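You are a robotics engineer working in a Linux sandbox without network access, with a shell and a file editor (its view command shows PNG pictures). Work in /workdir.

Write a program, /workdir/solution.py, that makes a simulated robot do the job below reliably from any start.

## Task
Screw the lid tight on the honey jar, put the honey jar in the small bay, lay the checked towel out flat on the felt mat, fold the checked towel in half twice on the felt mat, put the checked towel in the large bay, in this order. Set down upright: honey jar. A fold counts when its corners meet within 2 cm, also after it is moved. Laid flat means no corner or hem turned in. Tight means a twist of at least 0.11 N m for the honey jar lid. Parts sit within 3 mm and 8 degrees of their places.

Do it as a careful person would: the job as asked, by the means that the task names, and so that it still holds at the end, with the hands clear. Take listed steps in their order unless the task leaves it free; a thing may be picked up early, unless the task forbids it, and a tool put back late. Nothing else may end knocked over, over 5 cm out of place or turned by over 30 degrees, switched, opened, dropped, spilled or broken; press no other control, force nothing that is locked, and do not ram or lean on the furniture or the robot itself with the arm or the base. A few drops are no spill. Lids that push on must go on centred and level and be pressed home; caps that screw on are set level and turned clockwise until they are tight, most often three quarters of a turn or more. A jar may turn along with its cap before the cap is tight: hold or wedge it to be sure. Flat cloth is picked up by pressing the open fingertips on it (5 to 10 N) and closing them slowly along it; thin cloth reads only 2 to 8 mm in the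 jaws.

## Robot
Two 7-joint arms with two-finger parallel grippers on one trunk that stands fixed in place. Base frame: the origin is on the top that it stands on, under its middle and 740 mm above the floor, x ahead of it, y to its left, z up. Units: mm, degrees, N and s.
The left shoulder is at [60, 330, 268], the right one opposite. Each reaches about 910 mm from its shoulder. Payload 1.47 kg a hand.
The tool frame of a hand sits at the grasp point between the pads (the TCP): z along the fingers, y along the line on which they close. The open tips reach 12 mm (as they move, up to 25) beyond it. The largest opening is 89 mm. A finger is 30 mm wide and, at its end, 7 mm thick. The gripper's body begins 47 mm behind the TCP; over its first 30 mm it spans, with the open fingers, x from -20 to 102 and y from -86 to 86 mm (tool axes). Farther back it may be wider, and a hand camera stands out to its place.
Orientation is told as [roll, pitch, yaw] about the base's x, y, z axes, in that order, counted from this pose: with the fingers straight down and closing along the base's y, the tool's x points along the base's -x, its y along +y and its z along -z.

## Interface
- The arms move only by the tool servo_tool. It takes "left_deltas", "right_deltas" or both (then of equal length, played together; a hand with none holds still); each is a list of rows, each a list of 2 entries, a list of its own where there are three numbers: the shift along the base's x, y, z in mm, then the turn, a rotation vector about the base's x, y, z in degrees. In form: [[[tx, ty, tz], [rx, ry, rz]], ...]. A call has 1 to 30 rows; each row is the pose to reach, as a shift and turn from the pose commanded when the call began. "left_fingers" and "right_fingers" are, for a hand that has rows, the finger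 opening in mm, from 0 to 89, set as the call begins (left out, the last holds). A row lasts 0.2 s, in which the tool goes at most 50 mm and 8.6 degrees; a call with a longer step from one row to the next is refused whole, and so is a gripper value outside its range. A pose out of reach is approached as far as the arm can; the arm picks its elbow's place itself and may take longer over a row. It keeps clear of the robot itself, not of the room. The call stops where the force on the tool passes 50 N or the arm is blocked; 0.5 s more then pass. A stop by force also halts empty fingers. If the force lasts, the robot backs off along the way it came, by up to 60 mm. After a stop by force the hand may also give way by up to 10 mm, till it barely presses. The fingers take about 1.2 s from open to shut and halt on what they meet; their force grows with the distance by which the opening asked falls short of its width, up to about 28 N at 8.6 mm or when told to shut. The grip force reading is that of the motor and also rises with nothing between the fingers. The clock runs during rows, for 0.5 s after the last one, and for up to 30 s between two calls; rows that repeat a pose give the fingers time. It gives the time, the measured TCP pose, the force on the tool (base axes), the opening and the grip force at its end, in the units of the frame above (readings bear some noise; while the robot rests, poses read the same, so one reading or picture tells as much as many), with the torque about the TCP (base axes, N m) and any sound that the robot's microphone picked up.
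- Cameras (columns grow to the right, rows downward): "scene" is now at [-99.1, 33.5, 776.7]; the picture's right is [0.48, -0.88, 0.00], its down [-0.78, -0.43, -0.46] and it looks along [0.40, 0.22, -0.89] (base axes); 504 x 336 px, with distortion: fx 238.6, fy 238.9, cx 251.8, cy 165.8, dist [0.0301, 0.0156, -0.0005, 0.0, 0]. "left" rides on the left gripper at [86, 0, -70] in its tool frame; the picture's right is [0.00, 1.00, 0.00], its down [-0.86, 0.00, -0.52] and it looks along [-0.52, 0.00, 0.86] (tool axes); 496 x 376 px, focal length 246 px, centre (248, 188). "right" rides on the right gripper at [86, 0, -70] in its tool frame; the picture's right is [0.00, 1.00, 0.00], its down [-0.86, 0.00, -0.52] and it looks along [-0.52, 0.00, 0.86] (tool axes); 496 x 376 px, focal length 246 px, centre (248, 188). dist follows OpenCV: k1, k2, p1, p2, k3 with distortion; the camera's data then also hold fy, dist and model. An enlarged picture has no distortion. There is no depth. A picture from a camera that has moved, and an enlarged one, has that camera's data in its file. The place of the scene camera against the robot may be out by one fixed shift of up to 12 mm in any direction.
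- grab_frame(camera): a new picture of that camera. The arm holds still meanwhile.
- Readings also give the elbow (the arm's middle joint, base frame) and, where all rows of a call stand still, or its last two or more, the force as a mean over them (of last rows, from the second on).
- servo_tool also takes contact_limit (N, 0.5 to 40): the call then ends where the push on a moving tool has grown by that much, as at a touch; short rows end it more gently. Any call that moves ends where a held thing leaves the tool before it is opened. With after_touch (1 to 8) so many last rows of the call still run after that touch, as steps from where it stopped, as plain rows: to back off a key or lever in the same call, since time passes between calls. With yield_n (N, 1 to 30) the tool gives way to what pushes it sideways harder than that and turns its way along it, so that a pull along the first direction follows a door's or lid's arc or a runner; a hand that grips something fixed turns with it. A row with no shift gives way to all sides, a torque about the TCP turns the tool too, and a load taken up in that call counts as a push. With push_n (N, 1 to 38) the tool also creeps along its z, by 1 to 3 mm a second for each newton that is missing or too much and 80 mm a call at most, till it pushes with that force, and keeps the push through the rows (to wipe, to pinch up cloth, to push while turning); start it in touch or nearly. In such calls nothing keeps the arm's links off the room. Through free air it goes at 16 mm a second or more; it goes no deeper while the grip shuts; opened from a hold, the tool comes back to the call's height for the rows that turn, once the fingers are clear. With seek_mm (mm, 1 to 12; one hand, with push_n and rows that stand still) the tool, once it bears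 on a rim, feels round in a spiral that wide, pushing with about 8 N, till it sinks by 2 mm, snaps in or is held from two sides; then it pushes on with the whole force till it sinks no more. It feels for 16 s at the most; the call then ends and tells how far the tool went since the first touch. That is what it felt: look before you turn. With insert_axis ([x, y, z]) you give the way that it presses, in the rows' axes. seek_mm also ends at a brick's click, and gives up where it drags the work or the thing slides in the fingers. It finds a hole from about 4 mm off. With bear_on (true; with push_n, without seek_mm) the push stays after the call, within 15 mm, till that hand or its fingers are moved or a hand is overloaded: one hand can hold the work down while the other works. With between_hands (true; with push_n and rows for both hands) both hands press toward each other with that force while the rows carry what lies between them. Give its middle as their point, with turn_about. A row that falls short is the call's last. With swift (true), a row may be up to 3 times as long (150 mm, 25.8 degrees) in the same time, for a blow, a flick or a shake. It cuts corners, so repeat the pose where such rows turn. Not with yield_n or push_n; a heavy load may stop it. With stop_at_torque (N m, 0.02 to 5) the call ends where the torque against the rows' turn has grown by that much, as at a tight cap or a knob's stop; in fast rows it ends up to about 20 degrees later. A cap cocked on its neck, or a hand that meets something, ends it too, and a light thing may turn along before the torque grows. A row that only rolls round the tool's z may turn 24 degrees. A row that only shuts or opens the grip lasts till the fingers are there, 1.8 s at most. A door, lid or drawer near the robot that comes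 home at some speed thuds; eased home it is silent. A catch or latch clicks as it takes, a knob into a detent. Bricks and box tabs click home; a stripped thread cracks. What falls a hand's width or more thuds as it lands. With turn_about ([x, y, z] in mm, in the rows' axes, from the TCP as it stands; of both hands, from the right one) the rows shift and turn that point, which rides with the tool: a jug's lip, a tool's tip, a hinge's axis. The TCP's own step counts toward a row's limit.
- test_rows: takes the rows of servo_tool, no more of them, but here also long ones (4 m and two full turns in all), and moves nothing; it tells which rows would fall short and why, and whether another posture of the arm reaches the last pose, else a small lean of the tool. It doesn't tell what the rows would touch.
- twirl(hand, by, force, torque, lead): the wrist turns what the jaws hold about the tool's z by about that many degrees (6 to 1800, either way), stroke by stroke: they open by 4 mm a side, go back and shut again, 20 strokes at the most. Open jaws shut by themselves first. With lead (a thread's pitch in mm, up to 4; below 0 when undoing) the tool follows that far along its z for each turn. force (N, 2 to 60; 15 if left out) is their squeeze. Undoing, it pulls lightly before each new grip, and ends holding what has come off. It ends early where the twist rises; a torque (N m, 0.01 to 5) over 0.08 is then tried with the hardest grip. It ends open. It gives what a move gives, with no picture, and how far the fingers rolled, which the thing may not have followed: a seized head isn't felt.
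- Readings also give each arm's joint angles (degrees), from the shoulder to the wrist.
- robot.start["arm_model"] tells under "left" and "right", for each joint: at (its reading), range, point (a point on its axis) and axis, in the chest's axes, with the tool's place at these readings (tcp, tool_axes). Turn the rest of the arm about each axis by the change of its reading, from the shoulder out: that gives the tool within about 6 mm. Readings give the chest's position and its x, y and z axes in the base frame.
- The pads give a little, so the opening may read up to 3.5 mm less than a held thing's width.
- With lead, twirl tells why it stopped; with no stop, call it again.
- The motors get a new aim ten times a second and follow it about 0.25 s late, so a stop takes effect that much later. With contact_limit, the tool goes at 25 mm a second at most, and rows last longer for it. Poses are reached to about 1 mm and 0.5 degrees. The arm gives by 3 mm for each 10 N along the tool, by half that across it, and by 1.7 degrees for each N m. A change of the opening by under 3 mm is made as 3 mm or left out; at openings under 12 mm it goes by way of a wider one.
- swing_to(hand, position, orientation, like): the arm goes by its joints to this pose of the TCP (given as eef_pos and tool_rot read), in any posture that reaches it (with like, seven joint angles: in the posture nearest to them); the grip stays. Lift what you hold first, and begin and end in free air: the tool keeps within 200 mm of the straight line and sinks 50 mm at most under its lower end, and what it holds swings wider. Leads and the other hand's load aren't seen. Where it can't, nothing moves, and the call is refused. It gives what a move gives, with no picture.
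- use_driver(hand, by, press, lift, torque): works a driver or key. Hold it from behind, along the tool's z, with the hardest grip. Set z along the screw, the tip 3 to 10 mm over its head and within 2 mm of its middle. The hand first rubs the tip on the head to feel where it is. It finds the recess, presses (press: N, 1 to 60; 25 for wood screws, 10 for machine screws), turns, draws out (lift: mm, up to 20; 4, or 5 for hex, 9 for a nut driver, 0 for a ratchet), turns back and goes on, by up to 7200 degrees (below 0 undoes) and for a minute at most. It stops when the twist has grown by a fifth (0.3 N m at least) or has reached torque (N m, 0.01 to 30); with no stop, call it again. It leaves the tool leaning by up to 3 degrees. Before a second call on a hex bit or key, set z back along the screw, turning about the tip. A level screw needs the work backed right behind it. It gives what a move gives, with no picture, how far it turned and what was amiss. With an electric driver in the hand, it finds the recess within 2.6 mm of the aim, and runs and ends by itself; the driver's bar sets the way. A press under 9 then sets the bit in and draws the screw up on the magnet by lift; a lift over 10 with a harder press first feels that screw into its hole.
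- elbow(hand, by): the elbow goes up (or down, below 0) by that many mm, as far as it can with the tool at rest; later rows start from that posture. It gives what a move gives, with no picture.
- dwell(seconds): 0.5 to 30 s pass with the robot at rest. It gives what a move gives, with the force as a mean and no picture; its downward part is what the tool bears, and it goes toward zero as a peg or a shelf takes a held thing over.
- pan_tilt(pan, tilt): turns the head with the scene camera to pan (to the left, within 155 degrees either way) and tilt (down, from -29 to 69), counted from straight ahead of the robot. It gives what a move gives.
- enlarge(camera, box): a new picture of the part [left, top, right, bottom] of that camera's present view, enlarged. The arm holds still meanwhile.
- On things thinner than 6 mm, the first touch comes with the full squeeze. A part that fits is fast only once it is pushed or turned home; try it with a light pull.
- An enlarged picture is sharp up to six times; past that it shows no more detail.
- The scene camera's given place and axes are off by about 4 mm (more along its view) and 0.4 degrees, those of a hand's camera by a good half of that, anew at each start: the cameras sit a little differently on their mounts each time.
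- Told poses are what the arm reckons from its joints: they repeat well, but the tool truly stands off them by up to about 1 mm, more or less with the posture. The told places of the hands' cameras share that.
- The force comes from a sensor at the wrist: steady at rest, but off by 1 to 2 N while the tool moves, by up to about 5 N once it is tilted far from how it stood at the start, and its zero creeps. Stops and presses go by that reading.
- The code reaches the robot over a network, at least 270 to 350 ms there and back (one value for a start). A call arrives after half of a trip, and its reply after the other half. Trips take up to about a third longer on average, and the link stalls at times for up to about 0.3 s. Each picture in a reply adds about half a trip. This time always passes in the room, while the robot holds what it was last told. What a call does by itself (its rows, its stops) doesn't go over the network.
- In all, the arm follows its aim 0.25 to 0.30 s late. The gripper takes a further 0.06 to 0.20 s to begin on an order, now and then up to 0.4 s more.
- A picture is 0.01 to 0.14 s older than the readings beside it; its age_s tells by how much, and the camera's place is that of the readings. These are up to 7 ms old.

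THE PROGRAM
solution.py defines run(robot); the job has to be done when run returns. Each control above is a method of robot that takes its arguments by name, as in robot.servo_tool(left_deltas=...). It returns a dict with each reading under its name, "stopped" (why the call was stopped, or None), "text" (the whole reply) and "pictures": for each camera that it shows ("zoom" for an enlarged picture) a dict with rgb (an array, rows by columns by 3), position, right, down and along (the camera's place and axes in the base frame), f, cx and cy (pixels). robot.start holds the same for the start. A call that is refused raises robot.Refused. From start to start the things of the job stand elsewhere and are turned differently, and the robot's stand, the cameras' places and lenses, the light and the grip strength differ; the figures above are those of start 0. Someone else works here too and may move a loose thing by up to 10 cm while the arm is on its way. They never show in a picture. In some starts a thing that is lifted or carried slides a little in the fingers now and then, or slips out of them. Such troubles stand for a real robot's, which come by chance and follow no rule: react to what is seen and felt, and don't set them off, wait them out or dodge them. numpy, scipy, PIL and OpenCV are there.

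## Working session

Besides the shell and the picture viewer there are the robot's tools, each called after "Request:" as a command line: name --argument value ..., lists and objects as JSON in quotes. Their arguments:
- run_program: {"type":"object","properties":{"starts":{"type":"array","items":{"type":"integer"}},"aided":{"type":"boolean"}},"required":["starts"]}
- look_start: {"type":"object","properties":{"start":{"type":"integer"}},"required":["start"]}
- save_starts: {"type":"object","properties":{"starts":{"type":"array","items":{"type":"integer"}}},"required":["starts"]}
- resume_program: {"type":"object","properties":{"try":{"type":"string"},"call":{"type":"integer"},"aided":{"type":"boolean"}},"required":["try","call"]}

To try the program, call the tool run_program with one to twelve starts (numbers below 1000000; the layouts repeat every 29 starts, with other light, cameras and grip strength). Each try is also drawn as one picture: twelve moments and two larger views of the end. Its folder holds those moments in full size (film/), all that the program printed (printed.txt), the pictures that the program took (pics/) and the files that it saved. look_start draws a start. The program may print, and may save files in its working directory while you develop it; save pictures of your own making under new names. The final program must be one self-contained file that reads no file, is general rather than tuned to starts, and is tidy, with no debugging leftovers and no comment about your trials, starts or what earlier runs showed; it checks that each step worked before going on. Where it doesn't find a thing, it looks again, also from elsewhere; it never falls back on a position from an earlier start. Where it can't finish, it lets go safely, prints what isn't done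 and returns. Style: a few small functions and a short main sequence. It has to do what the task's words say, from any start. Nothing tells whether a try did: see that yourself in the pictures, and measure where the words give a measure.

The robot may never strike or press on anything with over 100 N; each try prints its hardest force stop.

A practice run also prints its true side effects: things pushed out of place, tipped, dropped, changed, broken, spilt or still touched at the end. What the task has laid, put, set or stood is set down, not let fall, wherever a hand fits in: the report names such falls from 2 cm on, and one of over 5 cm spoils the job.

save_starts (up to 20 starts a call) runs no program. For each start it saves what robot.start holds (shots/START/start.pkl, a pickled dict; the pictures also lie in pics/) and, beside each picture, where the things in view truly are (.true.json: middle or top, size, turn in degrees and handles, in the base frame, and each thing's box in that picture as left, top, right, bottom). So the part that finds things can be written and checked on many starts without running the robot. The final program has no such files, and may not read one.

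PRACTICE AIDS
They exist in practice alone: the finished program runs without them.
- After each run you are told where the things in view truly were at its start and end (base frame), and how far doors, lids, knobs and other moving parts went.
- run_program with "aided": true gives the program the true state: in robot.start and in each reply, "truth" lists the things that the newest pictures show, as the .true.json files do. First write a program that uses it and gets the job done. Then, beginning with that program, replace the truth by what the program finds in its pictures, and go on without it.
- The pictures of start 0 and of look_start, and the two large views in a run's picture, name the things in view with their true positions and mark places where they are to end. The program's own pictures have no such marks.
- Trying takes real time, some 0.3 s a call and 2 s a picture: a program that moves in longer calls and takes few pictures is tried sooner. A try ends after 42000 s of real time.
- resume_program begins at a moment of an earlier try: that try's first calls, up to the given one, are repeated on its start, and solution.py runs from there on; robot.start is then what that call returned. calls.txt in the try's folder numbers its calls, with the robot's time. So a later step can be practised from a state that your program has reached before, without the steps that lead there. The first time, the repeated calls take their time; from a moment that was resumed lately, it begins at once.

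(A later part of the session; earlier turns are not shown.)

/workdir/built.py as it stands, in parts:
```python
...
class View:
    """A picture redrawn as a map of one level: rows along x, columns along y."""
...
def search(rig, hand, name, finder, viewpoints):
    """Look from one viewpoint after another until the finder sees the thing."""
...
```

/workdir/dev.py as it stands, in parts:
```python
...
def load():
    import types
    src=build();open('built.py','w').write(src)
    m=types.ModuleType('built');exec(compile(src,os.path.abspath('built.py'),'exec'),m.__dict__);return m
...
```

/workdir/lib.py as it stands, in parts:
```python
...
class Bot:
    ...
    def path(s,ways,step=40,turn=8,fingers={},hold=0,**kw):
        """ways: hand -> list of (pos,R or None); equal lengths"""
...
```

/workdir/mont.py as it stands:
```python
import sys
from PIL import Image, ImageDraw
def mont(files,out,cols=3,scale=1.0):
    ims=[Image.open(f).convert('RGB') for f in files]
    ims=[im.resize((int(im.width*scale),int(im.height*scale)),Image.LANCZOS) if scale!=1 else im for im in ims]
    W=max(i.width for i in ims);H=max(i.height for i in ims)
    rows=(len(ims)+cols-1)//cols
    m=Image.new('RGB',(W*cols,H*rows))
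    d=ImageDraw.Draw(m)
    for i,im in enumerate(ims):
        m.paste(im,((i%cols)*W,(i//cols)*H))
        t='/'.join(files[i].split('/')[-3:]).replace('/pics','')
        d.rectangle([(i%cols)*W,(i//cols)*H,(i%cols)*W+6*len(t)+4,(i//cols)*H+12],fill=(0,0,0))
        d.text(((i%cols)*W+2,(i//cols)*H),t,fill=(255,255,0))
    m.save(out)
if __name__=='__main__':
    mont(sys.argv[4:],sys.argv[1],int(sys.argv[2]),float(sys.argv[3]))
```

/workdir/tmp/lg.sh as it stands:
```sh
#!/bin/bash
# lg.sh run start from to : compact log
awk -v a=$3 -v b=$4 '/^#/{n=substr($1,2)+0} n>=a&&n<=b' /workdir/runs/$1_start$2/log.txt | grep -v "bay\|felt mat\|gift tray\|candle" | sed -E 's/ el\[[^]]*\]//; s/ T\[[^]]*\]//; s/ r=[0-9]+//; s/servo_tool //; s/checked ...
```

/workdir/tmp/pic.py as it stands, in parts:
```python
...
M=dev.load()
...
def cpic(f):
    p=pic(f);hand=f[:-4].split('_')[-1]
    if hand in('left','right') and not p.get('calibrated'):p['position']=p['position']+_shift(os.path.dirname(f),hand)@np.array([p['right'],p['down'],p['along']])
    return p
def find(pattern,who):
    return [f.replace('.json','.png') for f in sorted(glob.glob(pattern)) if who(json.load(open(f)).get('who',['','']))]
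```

```bash
cd /workdir; cat kin.py | head -80; cat tmp/fake.py; cat tmp/ed.py; python3 - <<'E'
import sys;sys.path.insert(0,'tmp')
from pic import *
fs=find('runs/064_start*/my/*_left.json',lambda w:w[:2]==['look','see_side'])
print(len(fs),fs[:8])
E
```

```text
import numpy as np, pickle
from scipy.spatial.transform import Rotation as Rot
from scipy.optimize import least_squares
DOWN=np.diag([-1.,1,-1])
def rot(roll=0,pitch=0,yaw=0): return Rot.from_euler('xyz',[roll,pitch,yaw],degrees=True).as_matrix()@DOWN
def rpy(R): return Rot.from_matrix(R@DOWN).as_euler('xyz',degrees=True)
class Chain:
    def __init__(s,start,hand):
        m=start['arm_model'][hand]
        s.at=np.array(m['at']);s.rng=np.array(m['range']);c=np.array(start['chest position'])
        s.pt=np.array(m['point'])+c;s.ax=np.array(m['axis']);s.ax/=np.linalg.norm(s.ax,axis=1)[:,None]
        s.tcp=np.array(m['tcp'])+c;s.R=np.array(m['tool_axes']).T
    def fk(s,q):
        R=np.eye(3);t=np.zeros(3);pts=[];axs=[]
        for i in range(7):
            pts.append(R@s.pt[i]+t);axs.append(R@s.ax[i])
            Q=Rot.from_rotvec(s.ax[i]*np.radians(q[i]-s.at[i])).as_matrix()
            t=t+R@(s.pt[i]-Q@s.pt[i]);R=R@Q
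        return R@s.tcp+t,R@s.R,np.array(pts),np.array(axs)
    def ik(s,p,R,q0,w3=0.02,w=0.002):
        def f(q):
            a,B,_,_=s.fk(q)
            return np.r_[a-p,np.degrees(Rot.from_matrix(B@R.T).as_rotvec())*3,w3*(q[2]-q0[2]),w*(q-q0)]
        r=least_squares(f,np.clip(q0,s.rng[:,0]+3,s.rng[:,1]-3),bounds=(s.rng[:,0]+2,s.rng[:,1]-2))
        return r.x,np.linalg.norm(r.fun[:6])
if __name__=='__main__':
    np.set_printoptions(precision=1,suppress=True,linewidth=150)
    st=pickle.load(open('shots/0/start.pkl','rb'))
    for h in ('left','right'):
        c=Chain(st,h)
        p,R,pts,axs=c.fk(np.zeros(7));print(h,p,rpy(R));print(np.c_[pts,axs])
    for s in range(29):
        st=pickle.load(open(f'shots/{s}/start.pkl','rb'))
        print(s,st['left_joint angles'],st['left_elbow'],st['right_joint angles'],st['right_elbow'])
# dry run with a kinematic stand-in, to catch plain coding errors
import sys,os,pickle;sys.path.insert(0,'/workdir');os.chdir('/workdir/tmp')
import dev,numpy as np,vis,glob
from scipy.spatial.transform import Rotation as R
M=dev.load()
class B(M.Box):
    def __init__(s,c,size): s.centre=np.array(c,float);s.size=np.array(size,float);s.axes=np.eye(2)
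class Fake:
    class Refused(Exception):pass
    def __init__(s):
        s.start=pickle.load(open('/workdir/shots/0/start.pkl','rb'));s.s={k:v for k,v in s.start.items() if k.startswith(('left','right'))};s.t=0;s.w=50;s.tq=0;s.n=0
    def setp(s,h,p,r):
        s.s[h+'_eef_pos']=list(p);s.s[h+'_tool_rot']=list(r.as_euler('xyz',degrees=True))
    def out(s): s.n+=1;return {**s.s,'stopped':None,'text':'','time':s.t}
    def servo_tool(s,**k):
        for h in M.HANDS:
            rows=k.get(h+'_deltas')
            if not rows: continue
            assert len(rows)<=30
            P=np.array([[0,0,0]]+[r[0] for r in rows]);Q=R.from_rotvec([[0,0,0]]+[r[1] for r in rows],degrees=True)
            assert np.linalg.norm(np.diff(P,axis=0),axis=1).max()<=50
            d=np.degrees((Q[1:]*Q[:-1].inv()).magnitude()).max();assert d<=8.6 or 'push_n' in k,d
            s.setp(h,np.add(s.s[h+'_eef_pos'],rows[-1][0]),Q[-1]*R.from_euler('xyz',s.s[h+'_tool_rot'],degrees=True))
            j=list(s.s[h+'_joint angles']);j[6]+=M.SIDE[h]*sum((Q[i+1]*Q[i].inv()).as_rotvec(degrees=True)[2] for i in range(len(rows)));s.s[h+'_joint angles']=j
            if h+'_fingers' in k: s.s[h+'_gripper_width']=k[h+'_fingers'] or s.w
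            if 'push_n' in k: s.s[h+'_force']=[0,0,-2.2]
            if 'stop_at_torque' in k: s.s[h+'_ft_torque']=[0,0,.2]
        s.t+=len(k.get('left_deltas') or k['right_deltas'])*.2+.9
        return s.out()
    def swing_to(s,hand,position,orientation,like):
        s.setp(hand,position,R.from_euler('xyz',orientation,degrees=True));s.s[hand+'_joint angles']=like;s.t+=3.5;return s.out()
    def grab_frame(s,camera): return {'pictures':{camera:None}}
import warnings;warnings.simplefilter('ignore')
f=Fake();rig=M.Rig(f);mat=B((265,110),(410,550));tray=B((275,535),(400,244))
M.find_mat=lambda p:mat;M.find_tray=lambda p:tray
M.find_lid=lambda p,near,half,levels=(12,):np.array([200.,-200,levels[0]]) if half>200 else np.array([*near[:2],levels[0]],float)
M.cloth_ahead=lambda *a:3.
M.lid_match=lambda *a:(.8,None)
M.find_jar=lambda p,near,half,lid=None:np.array([230.,-300]) if half>200 else np.array(near[:2],float)
def rect(c,a,b): 
    k=np.array([[a,b],[a,-b],[-a,-b],[-a,b],[a,b]])/2+c;return np.vstack([np.linspace(k[i],k[i+1],200)[:-1] for i in range(4)])
S={'o':rect([310,70],300,450)}
M.find_towel=lambda p,tray,near,half:S['o']
M.Rig.picture=lambda s,h:None;M.Rig.overview=lambda s:None
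M.upper_flap=lambda p,o:('right',np.array([480.,-90]))
def see_tip(rig,hand,tray,near,toward):
    M.look(rig,hand,near,220);return rect(near-np.where(toward>=0,1,-1)*[100,100],200,200)
M.see_tip=see_tip
M.View=lambda *a:type('V',(),{'rgb':np.zeros((3,3,3))})
M.Rig.picture=lambda s,h:{'rgb':np.ones((3,3,3))}
Fake.dwell=lambda s,**k:s.out()
M.find_towel=lambda p,tray,near,half,z=0:S['o']
if __name__=='__main__':
    f.w=50;S['o']=rect([310,70],333,460)
    table=M.survey(rig);jar=M.close_jar(rig,table);M.stow_jar(rig,table,jar);print(f.t,f.n);f.w=4
    corners=M.spread(rig,table);print(f.t)
    cs=M.check_size
    M.check_size=lambda *a:(S.update(o=rect([385,70],170,460)),cs(*a))[1]
    strip=M.fold_lengthwise(rig,table,corners)
    M.check_size=lambda *a:(S.update(o=rect([340,100],170,235)),cs(*a))[1]
    M.clamp_packet(rig,table,M.fold_across(rig,table,strip));M.lay_in_bay(rig,table.tray);print(f.t,f.n);M.check_size=cs;M.let_go(rig)
import re
def sub(p,a,b):
    p='/workdir/src/'+p;s=open(p).read();assert a in s,(p,a);open(p,'w').write(s.replace(a,b,1))
def func(p,name,new):
    p='/workdir/src/'+p;s=open(p).read();m=re.search(r'def %s\(.*?(?=\n\n\n|\Z)'%name,s,flags=re.S);assert m,name
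    open(p,'w').write(s[:m.start()]+new.strip('\n')+('\n' if m.end()==len(s) else '')+s[m.end():])
28 ['runs/064_start30/my/144_left.png', 'runs/064_start30/my/171_left.png', 'runs/064_start30/my/206_left.png', 'runs/064_start32/my/216_left.png', 'runs/064_start32/my/243_left.png', 'runs/064_start36/my/149_left.png', 'runs/064_start36/my/176_left.png', 'runs/064_start36/my/211_left.png']
```

```bash
cd /workdir; python3 mont.py tmp/m.png 3 1 runs/064_start30/my/171_left.png runs/064_start32/my/243_left.png runs/064_start36/my/176_left.png runs/064_start42/my/177_left.png runs/064_start39/my/197_left.png runs/064_start44/my/203_left.png; python3 - <<'E'
import pickle,numpy as np,json,glob
np.set_printoptions(precision=1,suppress=True)
st=pickle.load(open('shots/0/start.pkl','rb'))
print(st['arm_model']['left']['range'],st['arm_model']['right']['range'])
from collections import Counter
c=Counter()
for s in range(29):
    for f in glob.glob(f'shots/{s}/**/*.true.json',recursive=True):
        j=json.load(open(f));j=j if isinstance(j,list) else j.get('things',j)
        m=[t for t in j if t['name']=='felt mat']
        if m:c[(tuple(np.round(m[0]['top'][:2]).tolist()),round(m[0]['yaw']))]+=1;break
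print(c)
E
```

```text
[[-175.0, 175.0], [-116.0, 118.0], [-175.0, 175.0], [-3.0, 181.0], [-175.0, 175.0], [-95.0, 178.0], [-175.0, 175.0]] [[-175.0, 175.0], [-116.0, 118.0], [-175.0, 175.0], [-3.0, 181.0], [-175.0, 175.0], [-95.0, 178.0], [-175.0, 175.0]]
Counter({((315.0, 160.0), 90): 11, ((265.0, 110.0), 90): 10, ((265.0, 210.0), 90): 2, ((215.0, 110.0), 90): 2, ((315.0, 110.0), 90): 1, ((265.0, 160.0), 90): 1})
```

View /workdir/tmp/m.png

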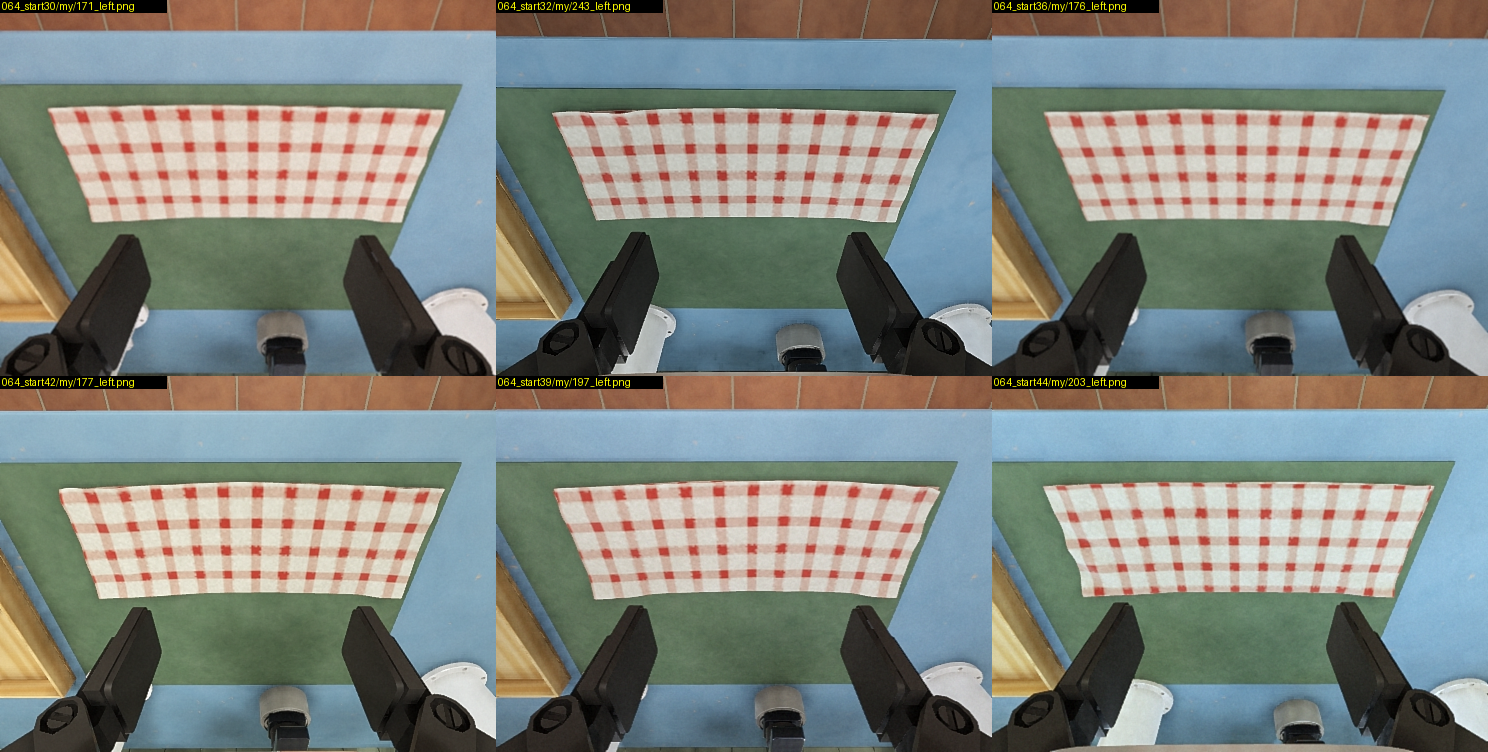

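```bash
cd /workdir; python3 - <<'E'
import sys;sys.path.insert(0,'tmp')
from pic import *
np.set_printoptions(precision=1,suppress=True,linewidth=200)
seen=set()
for f in find('runs/06[4]_start*/my/*_left.json',lambda w:w[:2]==['look','see_side'])+find('runs/05[89]_start*/my/*_left.json',lambda w:w[:2]==['look','see_side']):
    p=cpic(f);d=f.split('/')[1]
    if d in seen or abs(p['right'][1])<0.9 or p['position'][2]<250:continue
    seen.add(d)
    c=np.array(p['truth']['felt mat']['top'][:2])
    v=M.View(p,[c[0]+235,p['position'][1]],110,0,1.0)
    col=slice(60,160)
    red=np.median(v.red[:,col],1);blue=np.median(v.blue[:,col],1);x=v.xy[:,0,0]
    tb=(blue>0.0)&(red<-0.08)
    print(d,c,'cam',p['position'],'table band',x[tb].min()-c[0],x[tb].max()-c[0])
E
```

```text
064_start30 [265. 110.] cam [519.1  68.8 296.2] table band 211.0 259.0
064_start32 [315. 160.] cam [575.2 124.8 304. ] table band 211.0 259.0
064_start36 [265. 110.] cam [523.5  62.3 301.8] table band 210.0 259.0
064_start37 [265. 110.] cam [518.7  70.9 301. ] table band 211.0 259.0
064_start38 [315. 160.] cam [571.3 115.9 300.8] table band 210.0 259.0
064_start39 [265. 110.] cam [521.4  74.1 300.8] table band 210.0 259.0
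064_start42 [265. 110.] cam [521.3  74.4 302.2] table band 210.0 258.0
064_start43 [315. 160.] cam [573.4 125.  302.3] table band 210.0 259.0
064_start44 [315. 160.] cam [569.9 124.8 302.7] table band 211.0 259.0
064_start46 [265. 110.] cam [525.2  72.6 299.4] table band 211.0 259.0
064_start47 [315. 160.] cam [562.3 121.  298.2] table band 209.0 257.0
058_start11 [315. 160.] cam [574.6 122.8 301.4] table band 210.0 258.0
058_start14 [315. 160.] cam [571.6 118.2 299.9] table band 212.0 260.0
058_start19 [315. 160.] cam [578.3 111.2 305.4] table band 209.0 259.0
058_start20 [315. 110.] cam [566.1  61.1 297.9] table band 210.0 258.0
058_start4 [315. 160.] cam [569.  106.  299.7] table band 210.0 258.0
058_start9 [315. 160.] cam [570.8 122.5 302.8] table band 210.0 259.0
059_start24 [265. 160.] cam [520.8 118.7 304. ] table band 209.0 258.0
059_start25 [265. 110.] cam [522.3  58.1 303.6] table band 210.0 258.0
059_start27 [315. 160.] cam [569.1 123.3 302.4] table band 209.0 257.0
059_start28 [265. 110.] cam [517.8  79.5 298.6] table band 209.0 257.0
059_start31 [265. 110.] cam [520.5  65.8 303.8] table band 210.0 258.0
059_start34 [315. 160.] cam [569.8 120.1 299.8] table band 210.0 258.0
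059_start35 [315. 160.] cam [567.4 127.7 299.8] table band 210.0 259.0
059_start41 [265. 110.] cam [518.   66.4 304.2] table band 209.0 257.0
059_start45 [215. 110.] cam [470.2  69.1 299.9] table band 210.0 258.0
059_start51 [315. 260.] cam [570.4 222.5 297.5] table band 209.0 258.0
059_start52 [265. 210.] cam [518.2 171.1 299.7] table band 210.0 259.0
059_start55 [265. 110.] cam [520.   61.7 302.3] table band 209.0 258.0
```

```bash
cd /workdir; python3 - <<'E'
import glob,json,re,numpy as np,cv2
P=[]
for d in glob.glob('runs/05[89]_start*')+glob.glob('runs/064_start*'):
    mx=None;h=''
    for l in open(d+'/log.txt'):
        if l.startswith('#'):h=l
        if '* felt mat' in l and mx is None:mx=json.loads(l.split('felt mat')[1].split(' yaw')[0])[0]
        if '* checked towel' in l and mx and ('draw_in' in h or 'fold_lengthwise' in h or 'see_tip' in h):
            C=np.array(json.loads(l.split('checked towel')[1].split(' open')[0]))
            mx=round((mx-15)/50)*50+15
            for c in C:
                if c[0]>mx+245 and c[2]<12:P.append((c[0]-mx-260,c[2],'draw_in' in h))
P=np.array(P);print(len(P))
im=np.full((800,500,3),255,np.uint8)
for x,z,k in P:cv2.circle(im,(int(200+x*5),int(80-z*5)),2,(0,0,255) if k else (255,0,0),-1)
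cv2.line(im,(0,80),(200,80),0);cv2.line(im,(200,80),(200,800),0)
for i in range(-30,60,10):cv2.putText(im,str(i),(200+i*5-8,15),0,.35,0)
for i in range(0,140,10):cv2.putText(im,str(-i),(2,84+i*5),0,.35,0)
cv2.imwrite('tmp/a.png',im)
E
```

```text
404
```

View /workdir/tmp/a.png

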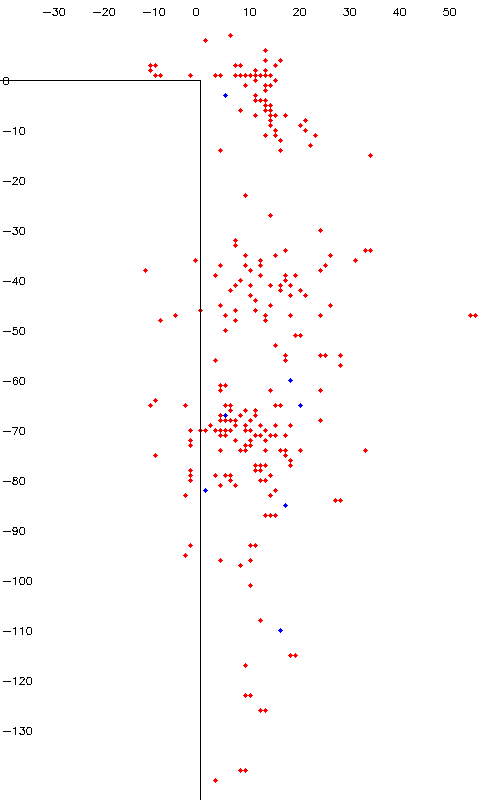

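```bash
cd /workdir; python3 - <<'E'
import glob,json,re,numpy as np
np.set_printoptions(precision=0,suppress=True,linewidth=200)
A=[]
for d in sorted(glob.glob('runs/05[89]_start*')+glob.glob('runs/064_start*')):
    calls=[];C=None
    for l in open(d+'/log.txt'):
        if l.startswith('#'):calls.append(dict(h=l,C=C,p={}))
        elif '* checked towel' in l:C=calls[-1]['C']=np.array(json.loads(l.split('checked towel')[1].split(' open')[0]))
        elif re.match(r' +[lr] \[',l):calls[-1]['p'][l.split()[0]]=[np.array(x.split(),float) for x in re.findall(r'\[([^]]*)\]',l)[:2]]+[re.search(r'w=([\d.]+)',l)[1]]
    for i,c in enumerate(calls):
        if 'release<fold_lengthwise' in c['h']:
            b=calls[i-1];r=b['p']['r'];l=b['p']['l'];C=b['C']
            R=sorted([k for k in C if k[1]<C[:,1].mean()],key=lambda k:-k[2]);L=sorted([k for k in C if k[1]>=C[:,1].mean()],key=lambda k:-k[2])
            print(d[5:],r[0],r[1],r[2],'R top/low',R[0][:2]-r[0][:2],R[1][:2]-r[0][:2],' L',L[0][:2]-l[0][:2],L[1][:2]-l[0][:2],l[1])
            A.append(np.r_[R[0][:2]-r[0][:2],R[1][:2]-r[0][:2]])
A=np.array(A);np.set_printoptions(precision=1);print(A.mean(0),A.std(0))
E
bash tmp/lg.sh 064 42 149 176 | cut -c1-200 | tail -42
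```

```text
058_start1 [ 300. -148.   33.] [ 0.  0. 86.] 3.1 R top/low [144. -22.] [145.   2.]  L [181.  -2.] [105.  22.] [  0.   0. -93.]
058_start11 [354. -99.  33.] [ 0.  0. 90.] 2.7 R top/low [147.  -4.] [146.  -8.]  L [148.   6.] [146.   6.] [  0.   0. -90.]
058_start14 [348. -98.  33.] [ 0.  0. 89.] 2.7 R top/low [146. -13.] [145.  -9.]  L [136.   5.] [145.  18.] [  0.   0. -92.]
058_start15 [ 350. -110.   34.] [ 0.  0. 90.] 1.9 R top/low [126. -16.] [164.  -8.]  L [147.  16.] [147.   9.] [  0.   0. -89.]
058_start19 [ 349. -108.   33.] [ 0.  0. 92.] 2.7 R top/low [164.  -2.] [127. -16.]  L [144.  16.] [145.   9.] [  0.   0. -88.]
058_start19 [ 349. -108.   32.] [ 0.  0. 92.] 2.7 R top/low [164.  -3.] [127. -14.]  L [147.  18.] [146.  10.] [  0.   0. -87.]
058_start20 [ 347. -153.   32.] [ 0.  0. 90.] 2.3 R top/low [147. -10.] [144.  -9.]  L [147.  14.] [145.  18.] [  0.   0. -90.]
058_start4 [ 350. -112.   33.] [ 0.  0. 90.] 2.7 R top/low [147. -11.] [145. -11.]  L [148.  12.] [147.  12.] [  0.   0. -88.]
058_start9 [350. -95.  33.] [ 0.  0. 89.] 2.9 R top/low [148. -13.] [144. -11.]  L [144.  10.] [146.  14.] [  0.   0. -91.]
059_start24 [300. -97.  33.] [ 0.  0. 88.] 2.8 R top/low [148. -10.] [146.  -9.]  L [148.  11.] [145.  15.] [  0.   0. -91.]
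059_start25 [ 300. -152.   32.] [ 0.  0. 89.] 2.7 R top/low [146. -12.] [145. -11.]  L [145.   8.] [145.  12.] [  0.   0. -90.]
059_start27 [350. -93.  32.] [ 0.  0. 90.] 2.8 R top/low [148. -11.] [146. -14.]  L [149.  12.] [147.  12.] [  0.   0. -90.]
059_start27 [350. -94.  32.] [ 0.  0. 90.] 2.3 R top/low [148. -11.] [146. -12.]  L [149.  13.] [148.  12.] [  0.   0. -89.]
059_start28 [ 299. -139.   33.] [ 0.  0. 90.] 2.4 R top/low [148.  -9.] [146. -12.]  L [148.  10.] [146.  11.] [  0.   0. -89.]
059_start31 [ 300. -147.   32.] [ 0.  0. 90.] 2.3 R top/low [148.  -9.] [144.  -8.]  L [145.   7.] [142.  13.] [  0.   0. -90.]
059_start34 [351. -97.  33.] [ 0.  0. 91.] 2.9 R top/low [145. -11.] [147. -13.]  L [148.   7.] [147.  10.] [  0.   0. -90.]
059_start34 [351. -95.  33.] [ 0.  0. 90.] 2.3 R top/low [148. -10.] [146. -12.]  L [146.  10.] [144.  10.] [  0.   0. -89.]
059_start35 [351. -90.  33.] [ 0.  0. 91.] 2.7 R top/low [147.  -8.] [144. -14.]  L [144.  13.] [146.   9.] [  0.   0. -88.]
059_start41 [ 298. -150.   34.] [ 0.  0. 88.] 2.8 R top/low [148. -14.] [146. -10.]  L [150.  10.] [147.  12.] [  0.   0. -90.]
059_start45 [ 250. -147.   34.] [ 0.  0. 90.] 2.4 R top/low [146. -11.] [147. -12.]  L [140.   2.] [139.  10.] [-10.   2. -89.]
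059_start51 [350.   6.  33.] [ 0.  0. 91.] 2.9 R top/low [147.  -9.] [146. -13.]  L [148.  13.] [146.  12.] [  0.   0. -90.]
059_start52 [298. -47.  34.] [ 0.  0. 90.] 2.4 R top/low [148. -10.] [146. -12.]  L [148.  12.] [147.  13.] [  0.   0. -90.]
059_start55 [ 300. -153.   33.] [ 0.  0. 89.] 2.8 R top/low [148. -13.] [147. -10.]  L [148.   9.] [144.  14.] [  0.   0. -90.]
064_start30 [ 301. -148.   32.] [ 0.  0. 90.] 2.8 R top/low [146. -10.] [146. -12.]  L [148.  13.] [147.  12.] [  0.   0. -89.]
064_start32 [352. -96.  33.] [ 0.  0. 91.] 2.6 R top/low [147. -10.] [147. -13.]  L [148.   9.] [144.   9.] [  0.   0. -90.]
064_start36 [ 300. -147.   34.] [ 0.  0. 91.] 2.9 R top/low [146.  -8.] [147. -14.]  L [148.  12.] [145.  13.] [  0.   0. -91.]
064_start37 [ 301. -148.   33.] [ 0.  0. 91.] 2.9 R top/low [149.  -6.] [146. -10.]  L [147.  14.] [144.  10.] [  0.   0. -89.]
064_start37 [ 301. -140.   33.] [ 0.  0. 89.] 2.9 R top/low [145. -14.] [146. -16.]  L [146.  13.] [144.  15.] [  0.   0. -89.]
064_start38 [351. -94.  33.] [ 0.  0. 91.] 2.3 R top/low [148.  -9.] [145. -16.]  L [145.  12.] [144.   9.] [  0.   0. -89.]
064_start39 [ 300. -144.   34.] [ 0.  0. 90.] 2.9 R top/low [144. -11.] [147. -14.]  L [146.  10.] [142.  15.] [  0.   0. -90.]
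064_start42 [ 300. -146.   33.] [ 0.  0. 90.] 2.9 R top/low [148. -11.] [146. -14.]  L [146.  10.] [144.   9.] [  0.   0. -89.]
064_start43 [352. -92.  32.] [ 0.  0. 91.] 2.9 R top/low [146.  -8.] [144. -14.]  L [148.  16.] [145.  13.] [  0.   0. -88.]
064_start44 [352. -92.  32.] [ 0.  0. 91.] 2.8 R top/low [148.  -6.] [146. -13.]  L [146.  14.] [146.   9.] [  0.   0. -87.]
064_start46 [ 302. -145.   32.] [ 0.  0. 90.] 2.8 R top/low [147. -12.] [145. -11.]  L [148.  10.] [146.  11.] [  0.   0. -90.]
064_start47 [348. -97.  33.] [ 0.  0. 90.] 2.9 R top/low [148.  -9.] [146. -12.]  L [148.  13.] [147.  13.] [  0.   0. -90.]
[147.3 -10.2 145.1 -11.6] [5.6 3.6 5.4 3.1]

#149 t=291.8 swing_to travel<look   l [291.8 299.7 159.3] [-13 2 -90] F[ 0. -0.3 0.2] w=88.9/0.1 j7=97 
#150 t=291.8 grab_frame look<see_side camera=left >>> side [array([131.3,284.1]),array([460.3,297.1])] 
#151 t=294.4 press<pinch left=44  l [296.2 282.5 104.9] [ 0 1 -88] F[ 0.1 -0.3 -0.1] w=44.0/0.2 j7=102 
#152 t=295.9 press<pinch   l [296.3 283.1 29.7] [ 0 1 -88] F[ 0. -0.5 -0.3] w=44.0/0.1 j7=102 
#153 t=298.1 press<pinch push_n=7 left=44  l [297.7 283.1 28.1] [ 0 1 -88] F[-0.2 1. 7.1] w=44.0/0.4 j7=102  * [[458,298,5],[463,-154,7],[144,-156,16],[138,288,5]] open=0.99 top=16 
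#154 t=304.2 nip<pinch push_n=7 left=0  l [296.3 282.6 29.9] [ 0 1 -88] F[ 0.7 -0.4 1.8] w=2.9/12.3 j7=102  * [[439,304,4],[465,-151,6],[143,-156,16],[156,295,5]] open=0.96 top=20 
#155 t=305.4 rise<nip   l [295.8 283. 41.1] [ 0 1 -88] F[ 0.3 -0.6 0. ] w=2.9/12.3 j7=102  * [[439,304,5],[465,-151,6],[143,-156,16],[156,295,5]] open=0.96 top=31 
#156 t=309.1 swing_to travel<look   r [ 299.7 -160.8 159.3] [ 0 0 90] F[0.4 0.6 0.1] w=88.9/0.1 j7=124  * [[439,304,5],[465,-151,6],[143,-156,16],[156,295,5]] open=0.96 top=32 
#157 t=309.1 grab_frame look<see_side camera=right >>> side [array([ 470.5,-147.3]),array([ 135.5,-151.3])] 
#158 t=311.7 press<pinch right=44  r [ 302.9 -143.2 104.5] [ 0 0 90] F[0.5 0.6 0. ] w=44.4/0.2 j7=125 
#159 t=313.2 press<pinch   r [ 303.1 -142.9 29.2] [ 0 0 91] F[0.4 0.4 0. ] w=44.4/0.0 j7=126 
#160 t=315.3 press<pinch push_n=7 right=44  r [ 303.3 -142.9 28.3] [ 0 0 91] F[-2.1 -1.6 9.7] w=44.9/2.1 j7=125 
#161 t=321.4 nip<pinch push_n=7 right=0  r [ 303. -142.7 29.7] [ 0 0 91] F[0.9 0.8 1.5] w=2.9/6.2 j7=126  * [[439,301,4],[448,-154,8],[159,-161,11],[154,294,5]] open=0.92 top=32 
#162 t=322.5 rise<nip   r [ 302.7 -143.5 41.9] [ 0 0 91] F[-0.1 0.2 -0.1] w=2.9/5.3 j7=125  * [[439,301,4],[448,-154,7],[159,-160,12],[154,294,5]] open=0.92 top=32 
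#163 t=324.7 carry<carry_edge   l [305.1 276.3 205.5] [-13 3 -89] F[ 0.2 -0.5 0.2] w=2.9/13.1 j7=101  r [ 299.3 -137.1 204.4] [ 0 0 90] F[ 0.4 0.6 -0.3] w=2.9/6.0 j7=126  * [[305,297,37],[317,-153,35]
#164 t=326.0 hang_between<fold_lengthwise contact_limit=2.5  l [305.1 286.7 205.3] [-13 3 -89] F[-0.1 -0.9 -0.1] w=2.9/12.8 j7=99  r [ 299.9 -147.1 204. ] [ 0 0 90] F[ 0.4 0.9 -0.1] w=2.9/5.8 j7=125  
#165 t=329.6 carry<carry_edge   l [544.9 285.6 74.2] [ 0 0 -89] F[ 0.2 -0.7 -0.2] w=2.9/11.8 j7=97  r [ 544.9 -146.8 75.4] [ 0 0 90] F[0.5 0.5 0. ] w=2.9/5.6 j7=109  * [[553,295,-96],[561,-157,-95],[5
#166 t=332.9 carry<carry_edge   l [300.1 285.9 32.5] [ 0 0 -89] F[ 0.5 -0.4 0.6] w=2.9/12.2 j7=99  r [ 299.5 -145.8 32.8] [ 0 0 90] F[0.5 0.8 0.3] w=2.9/5.3 j7=127  * [[446,296,6],[447,-157,9],[446,-1
#167 t=335.0 release<fold_lengthwise left=30 right=30  l [300.2 285.9 32.6] [ 0 0 -89] F[ 0. -0.3 0.2] w=29.7/0.1 j7=99  r [ 299.2 -145.6 33. ] [ 0 0 90] F[0.4 0.5 0. ] w=29.9/0.1 j7=126  * [[446,296,
#168 t=336.5 rise<release   l [300. 285.8 77.1] [ 0 0 -89] F[ 0.3 -0.5 0. ] w=29.7/0.0 j7=99  r [ 299.5 -145.6 78.1] [ 0 0 90] F[ 0.2 0.6 -0.1] w=29.9/0.1 j7=126  * [[446,296,7],[446,-157,9],[446,-160
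#169 t=338.6 withdraw<travel   r [ 300.1 -145.9 139. ] [ 0 0 90] F[0.1 0.7 0. ] w=29.9/0.1 j7=126 
#170 t=342.3 swing_to travel<park   r [ 340.2 -580.4 250. ] [ 0 0 138] F[0.4 0.5 0. ] w=29.9/0.0 j7=0 
#171 t=344.2 travel<park right=89  r [ 340.5 -580.1 249.8] [ 0 0 138] F[0.4 0.6 0. ] w=88.9/0.1 j7=0 
#172 t=345.5 withdraw<travel   l [299.1 286. 141. ] [ 0 0 -89] F[ 0.1 -0.4 0.1] w=29.7/0.2 j7=99 
#173 t=348.0 swing_to travel<look   l [404.7 70. 410.3] [ 0 0 -180] F[ 0.1 -0.4 0.1] w=29.7/0.1 j7=36 
#174 t=349.9 travel<look left=89  l [404.8 70.1 410. ] [ 0 0 -180] F[ 0.2 -0.4 0. ] w=88.9/0.1 j7=36 
#175 t=349.9 grab_frame look<search camera=left >>> first [366.6 71.8] [175.5 466.5] 0.9379723527633496 
#176 t=352.9 travel<look left=89  l [434.4 72.5 230.8] [ 0 0 -180] F[ 0.1 -0.3 0.1] w=88.9/0.1 j7=34 
```

```bash
cd /workdir; ls; ls src tmp | head -100; wc -l src/*.py; cp -r src tmp/src_064 2>/dev/null; ls runs | tail -15
```

```text
__pycache__
built.py
dev.py
kin.py
lib.py
mont.py
pics
runs
shots
solution.py
src
start0
tmp
vis.py
src:
a_motion.py
b_vision.py
c_moves.py
d_jar.py
e_cloth.py
f_towel.py
g_fold.py
h_main.py

tmp:
__pycache__
a.png
aim.py
batch.json
batch.py
bay.py
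built.py
cal.py
cal2.py
cs.sh
e1.py
ed.py
exp1.py
exp2.py
exp3.py
exp3_a.py
exp3_b.py
exp3_c.py
exp_jar.py
f1.py
f2.py
fake.py
ik1.py
j1.py
job.py
lg.sh
m.png
mont0.png
mont1.png
mont2.png
pic.py
queue.json
seat.py
sol_019.py
sol_exp.py
src_017
src_019
src_045
src_057
src_058
src_059
src_before_scene
st.py
sum.py
t1.py
t10.py
t2.py
t3.py
t4.py
t5.py
t6.py
t7.py
t8.py
v1.py
x
z.py
  235 src/a_motion.py
  249 src/b_vision.py
   62 src/c_moves.py
  198 src/d_jar.py
  167 src/e_cloth.py
  150 src/f_towel.py
  161 src/g_fold.py
   41 src/h_main.py
 1263 total
061_start3
062_start3
063_start3
064_start30
064_start32
064_start33
064_start36
064_start37
064_start38
064_start39
064_start42
064_start43
064_start44
064_start46
064_start47
```

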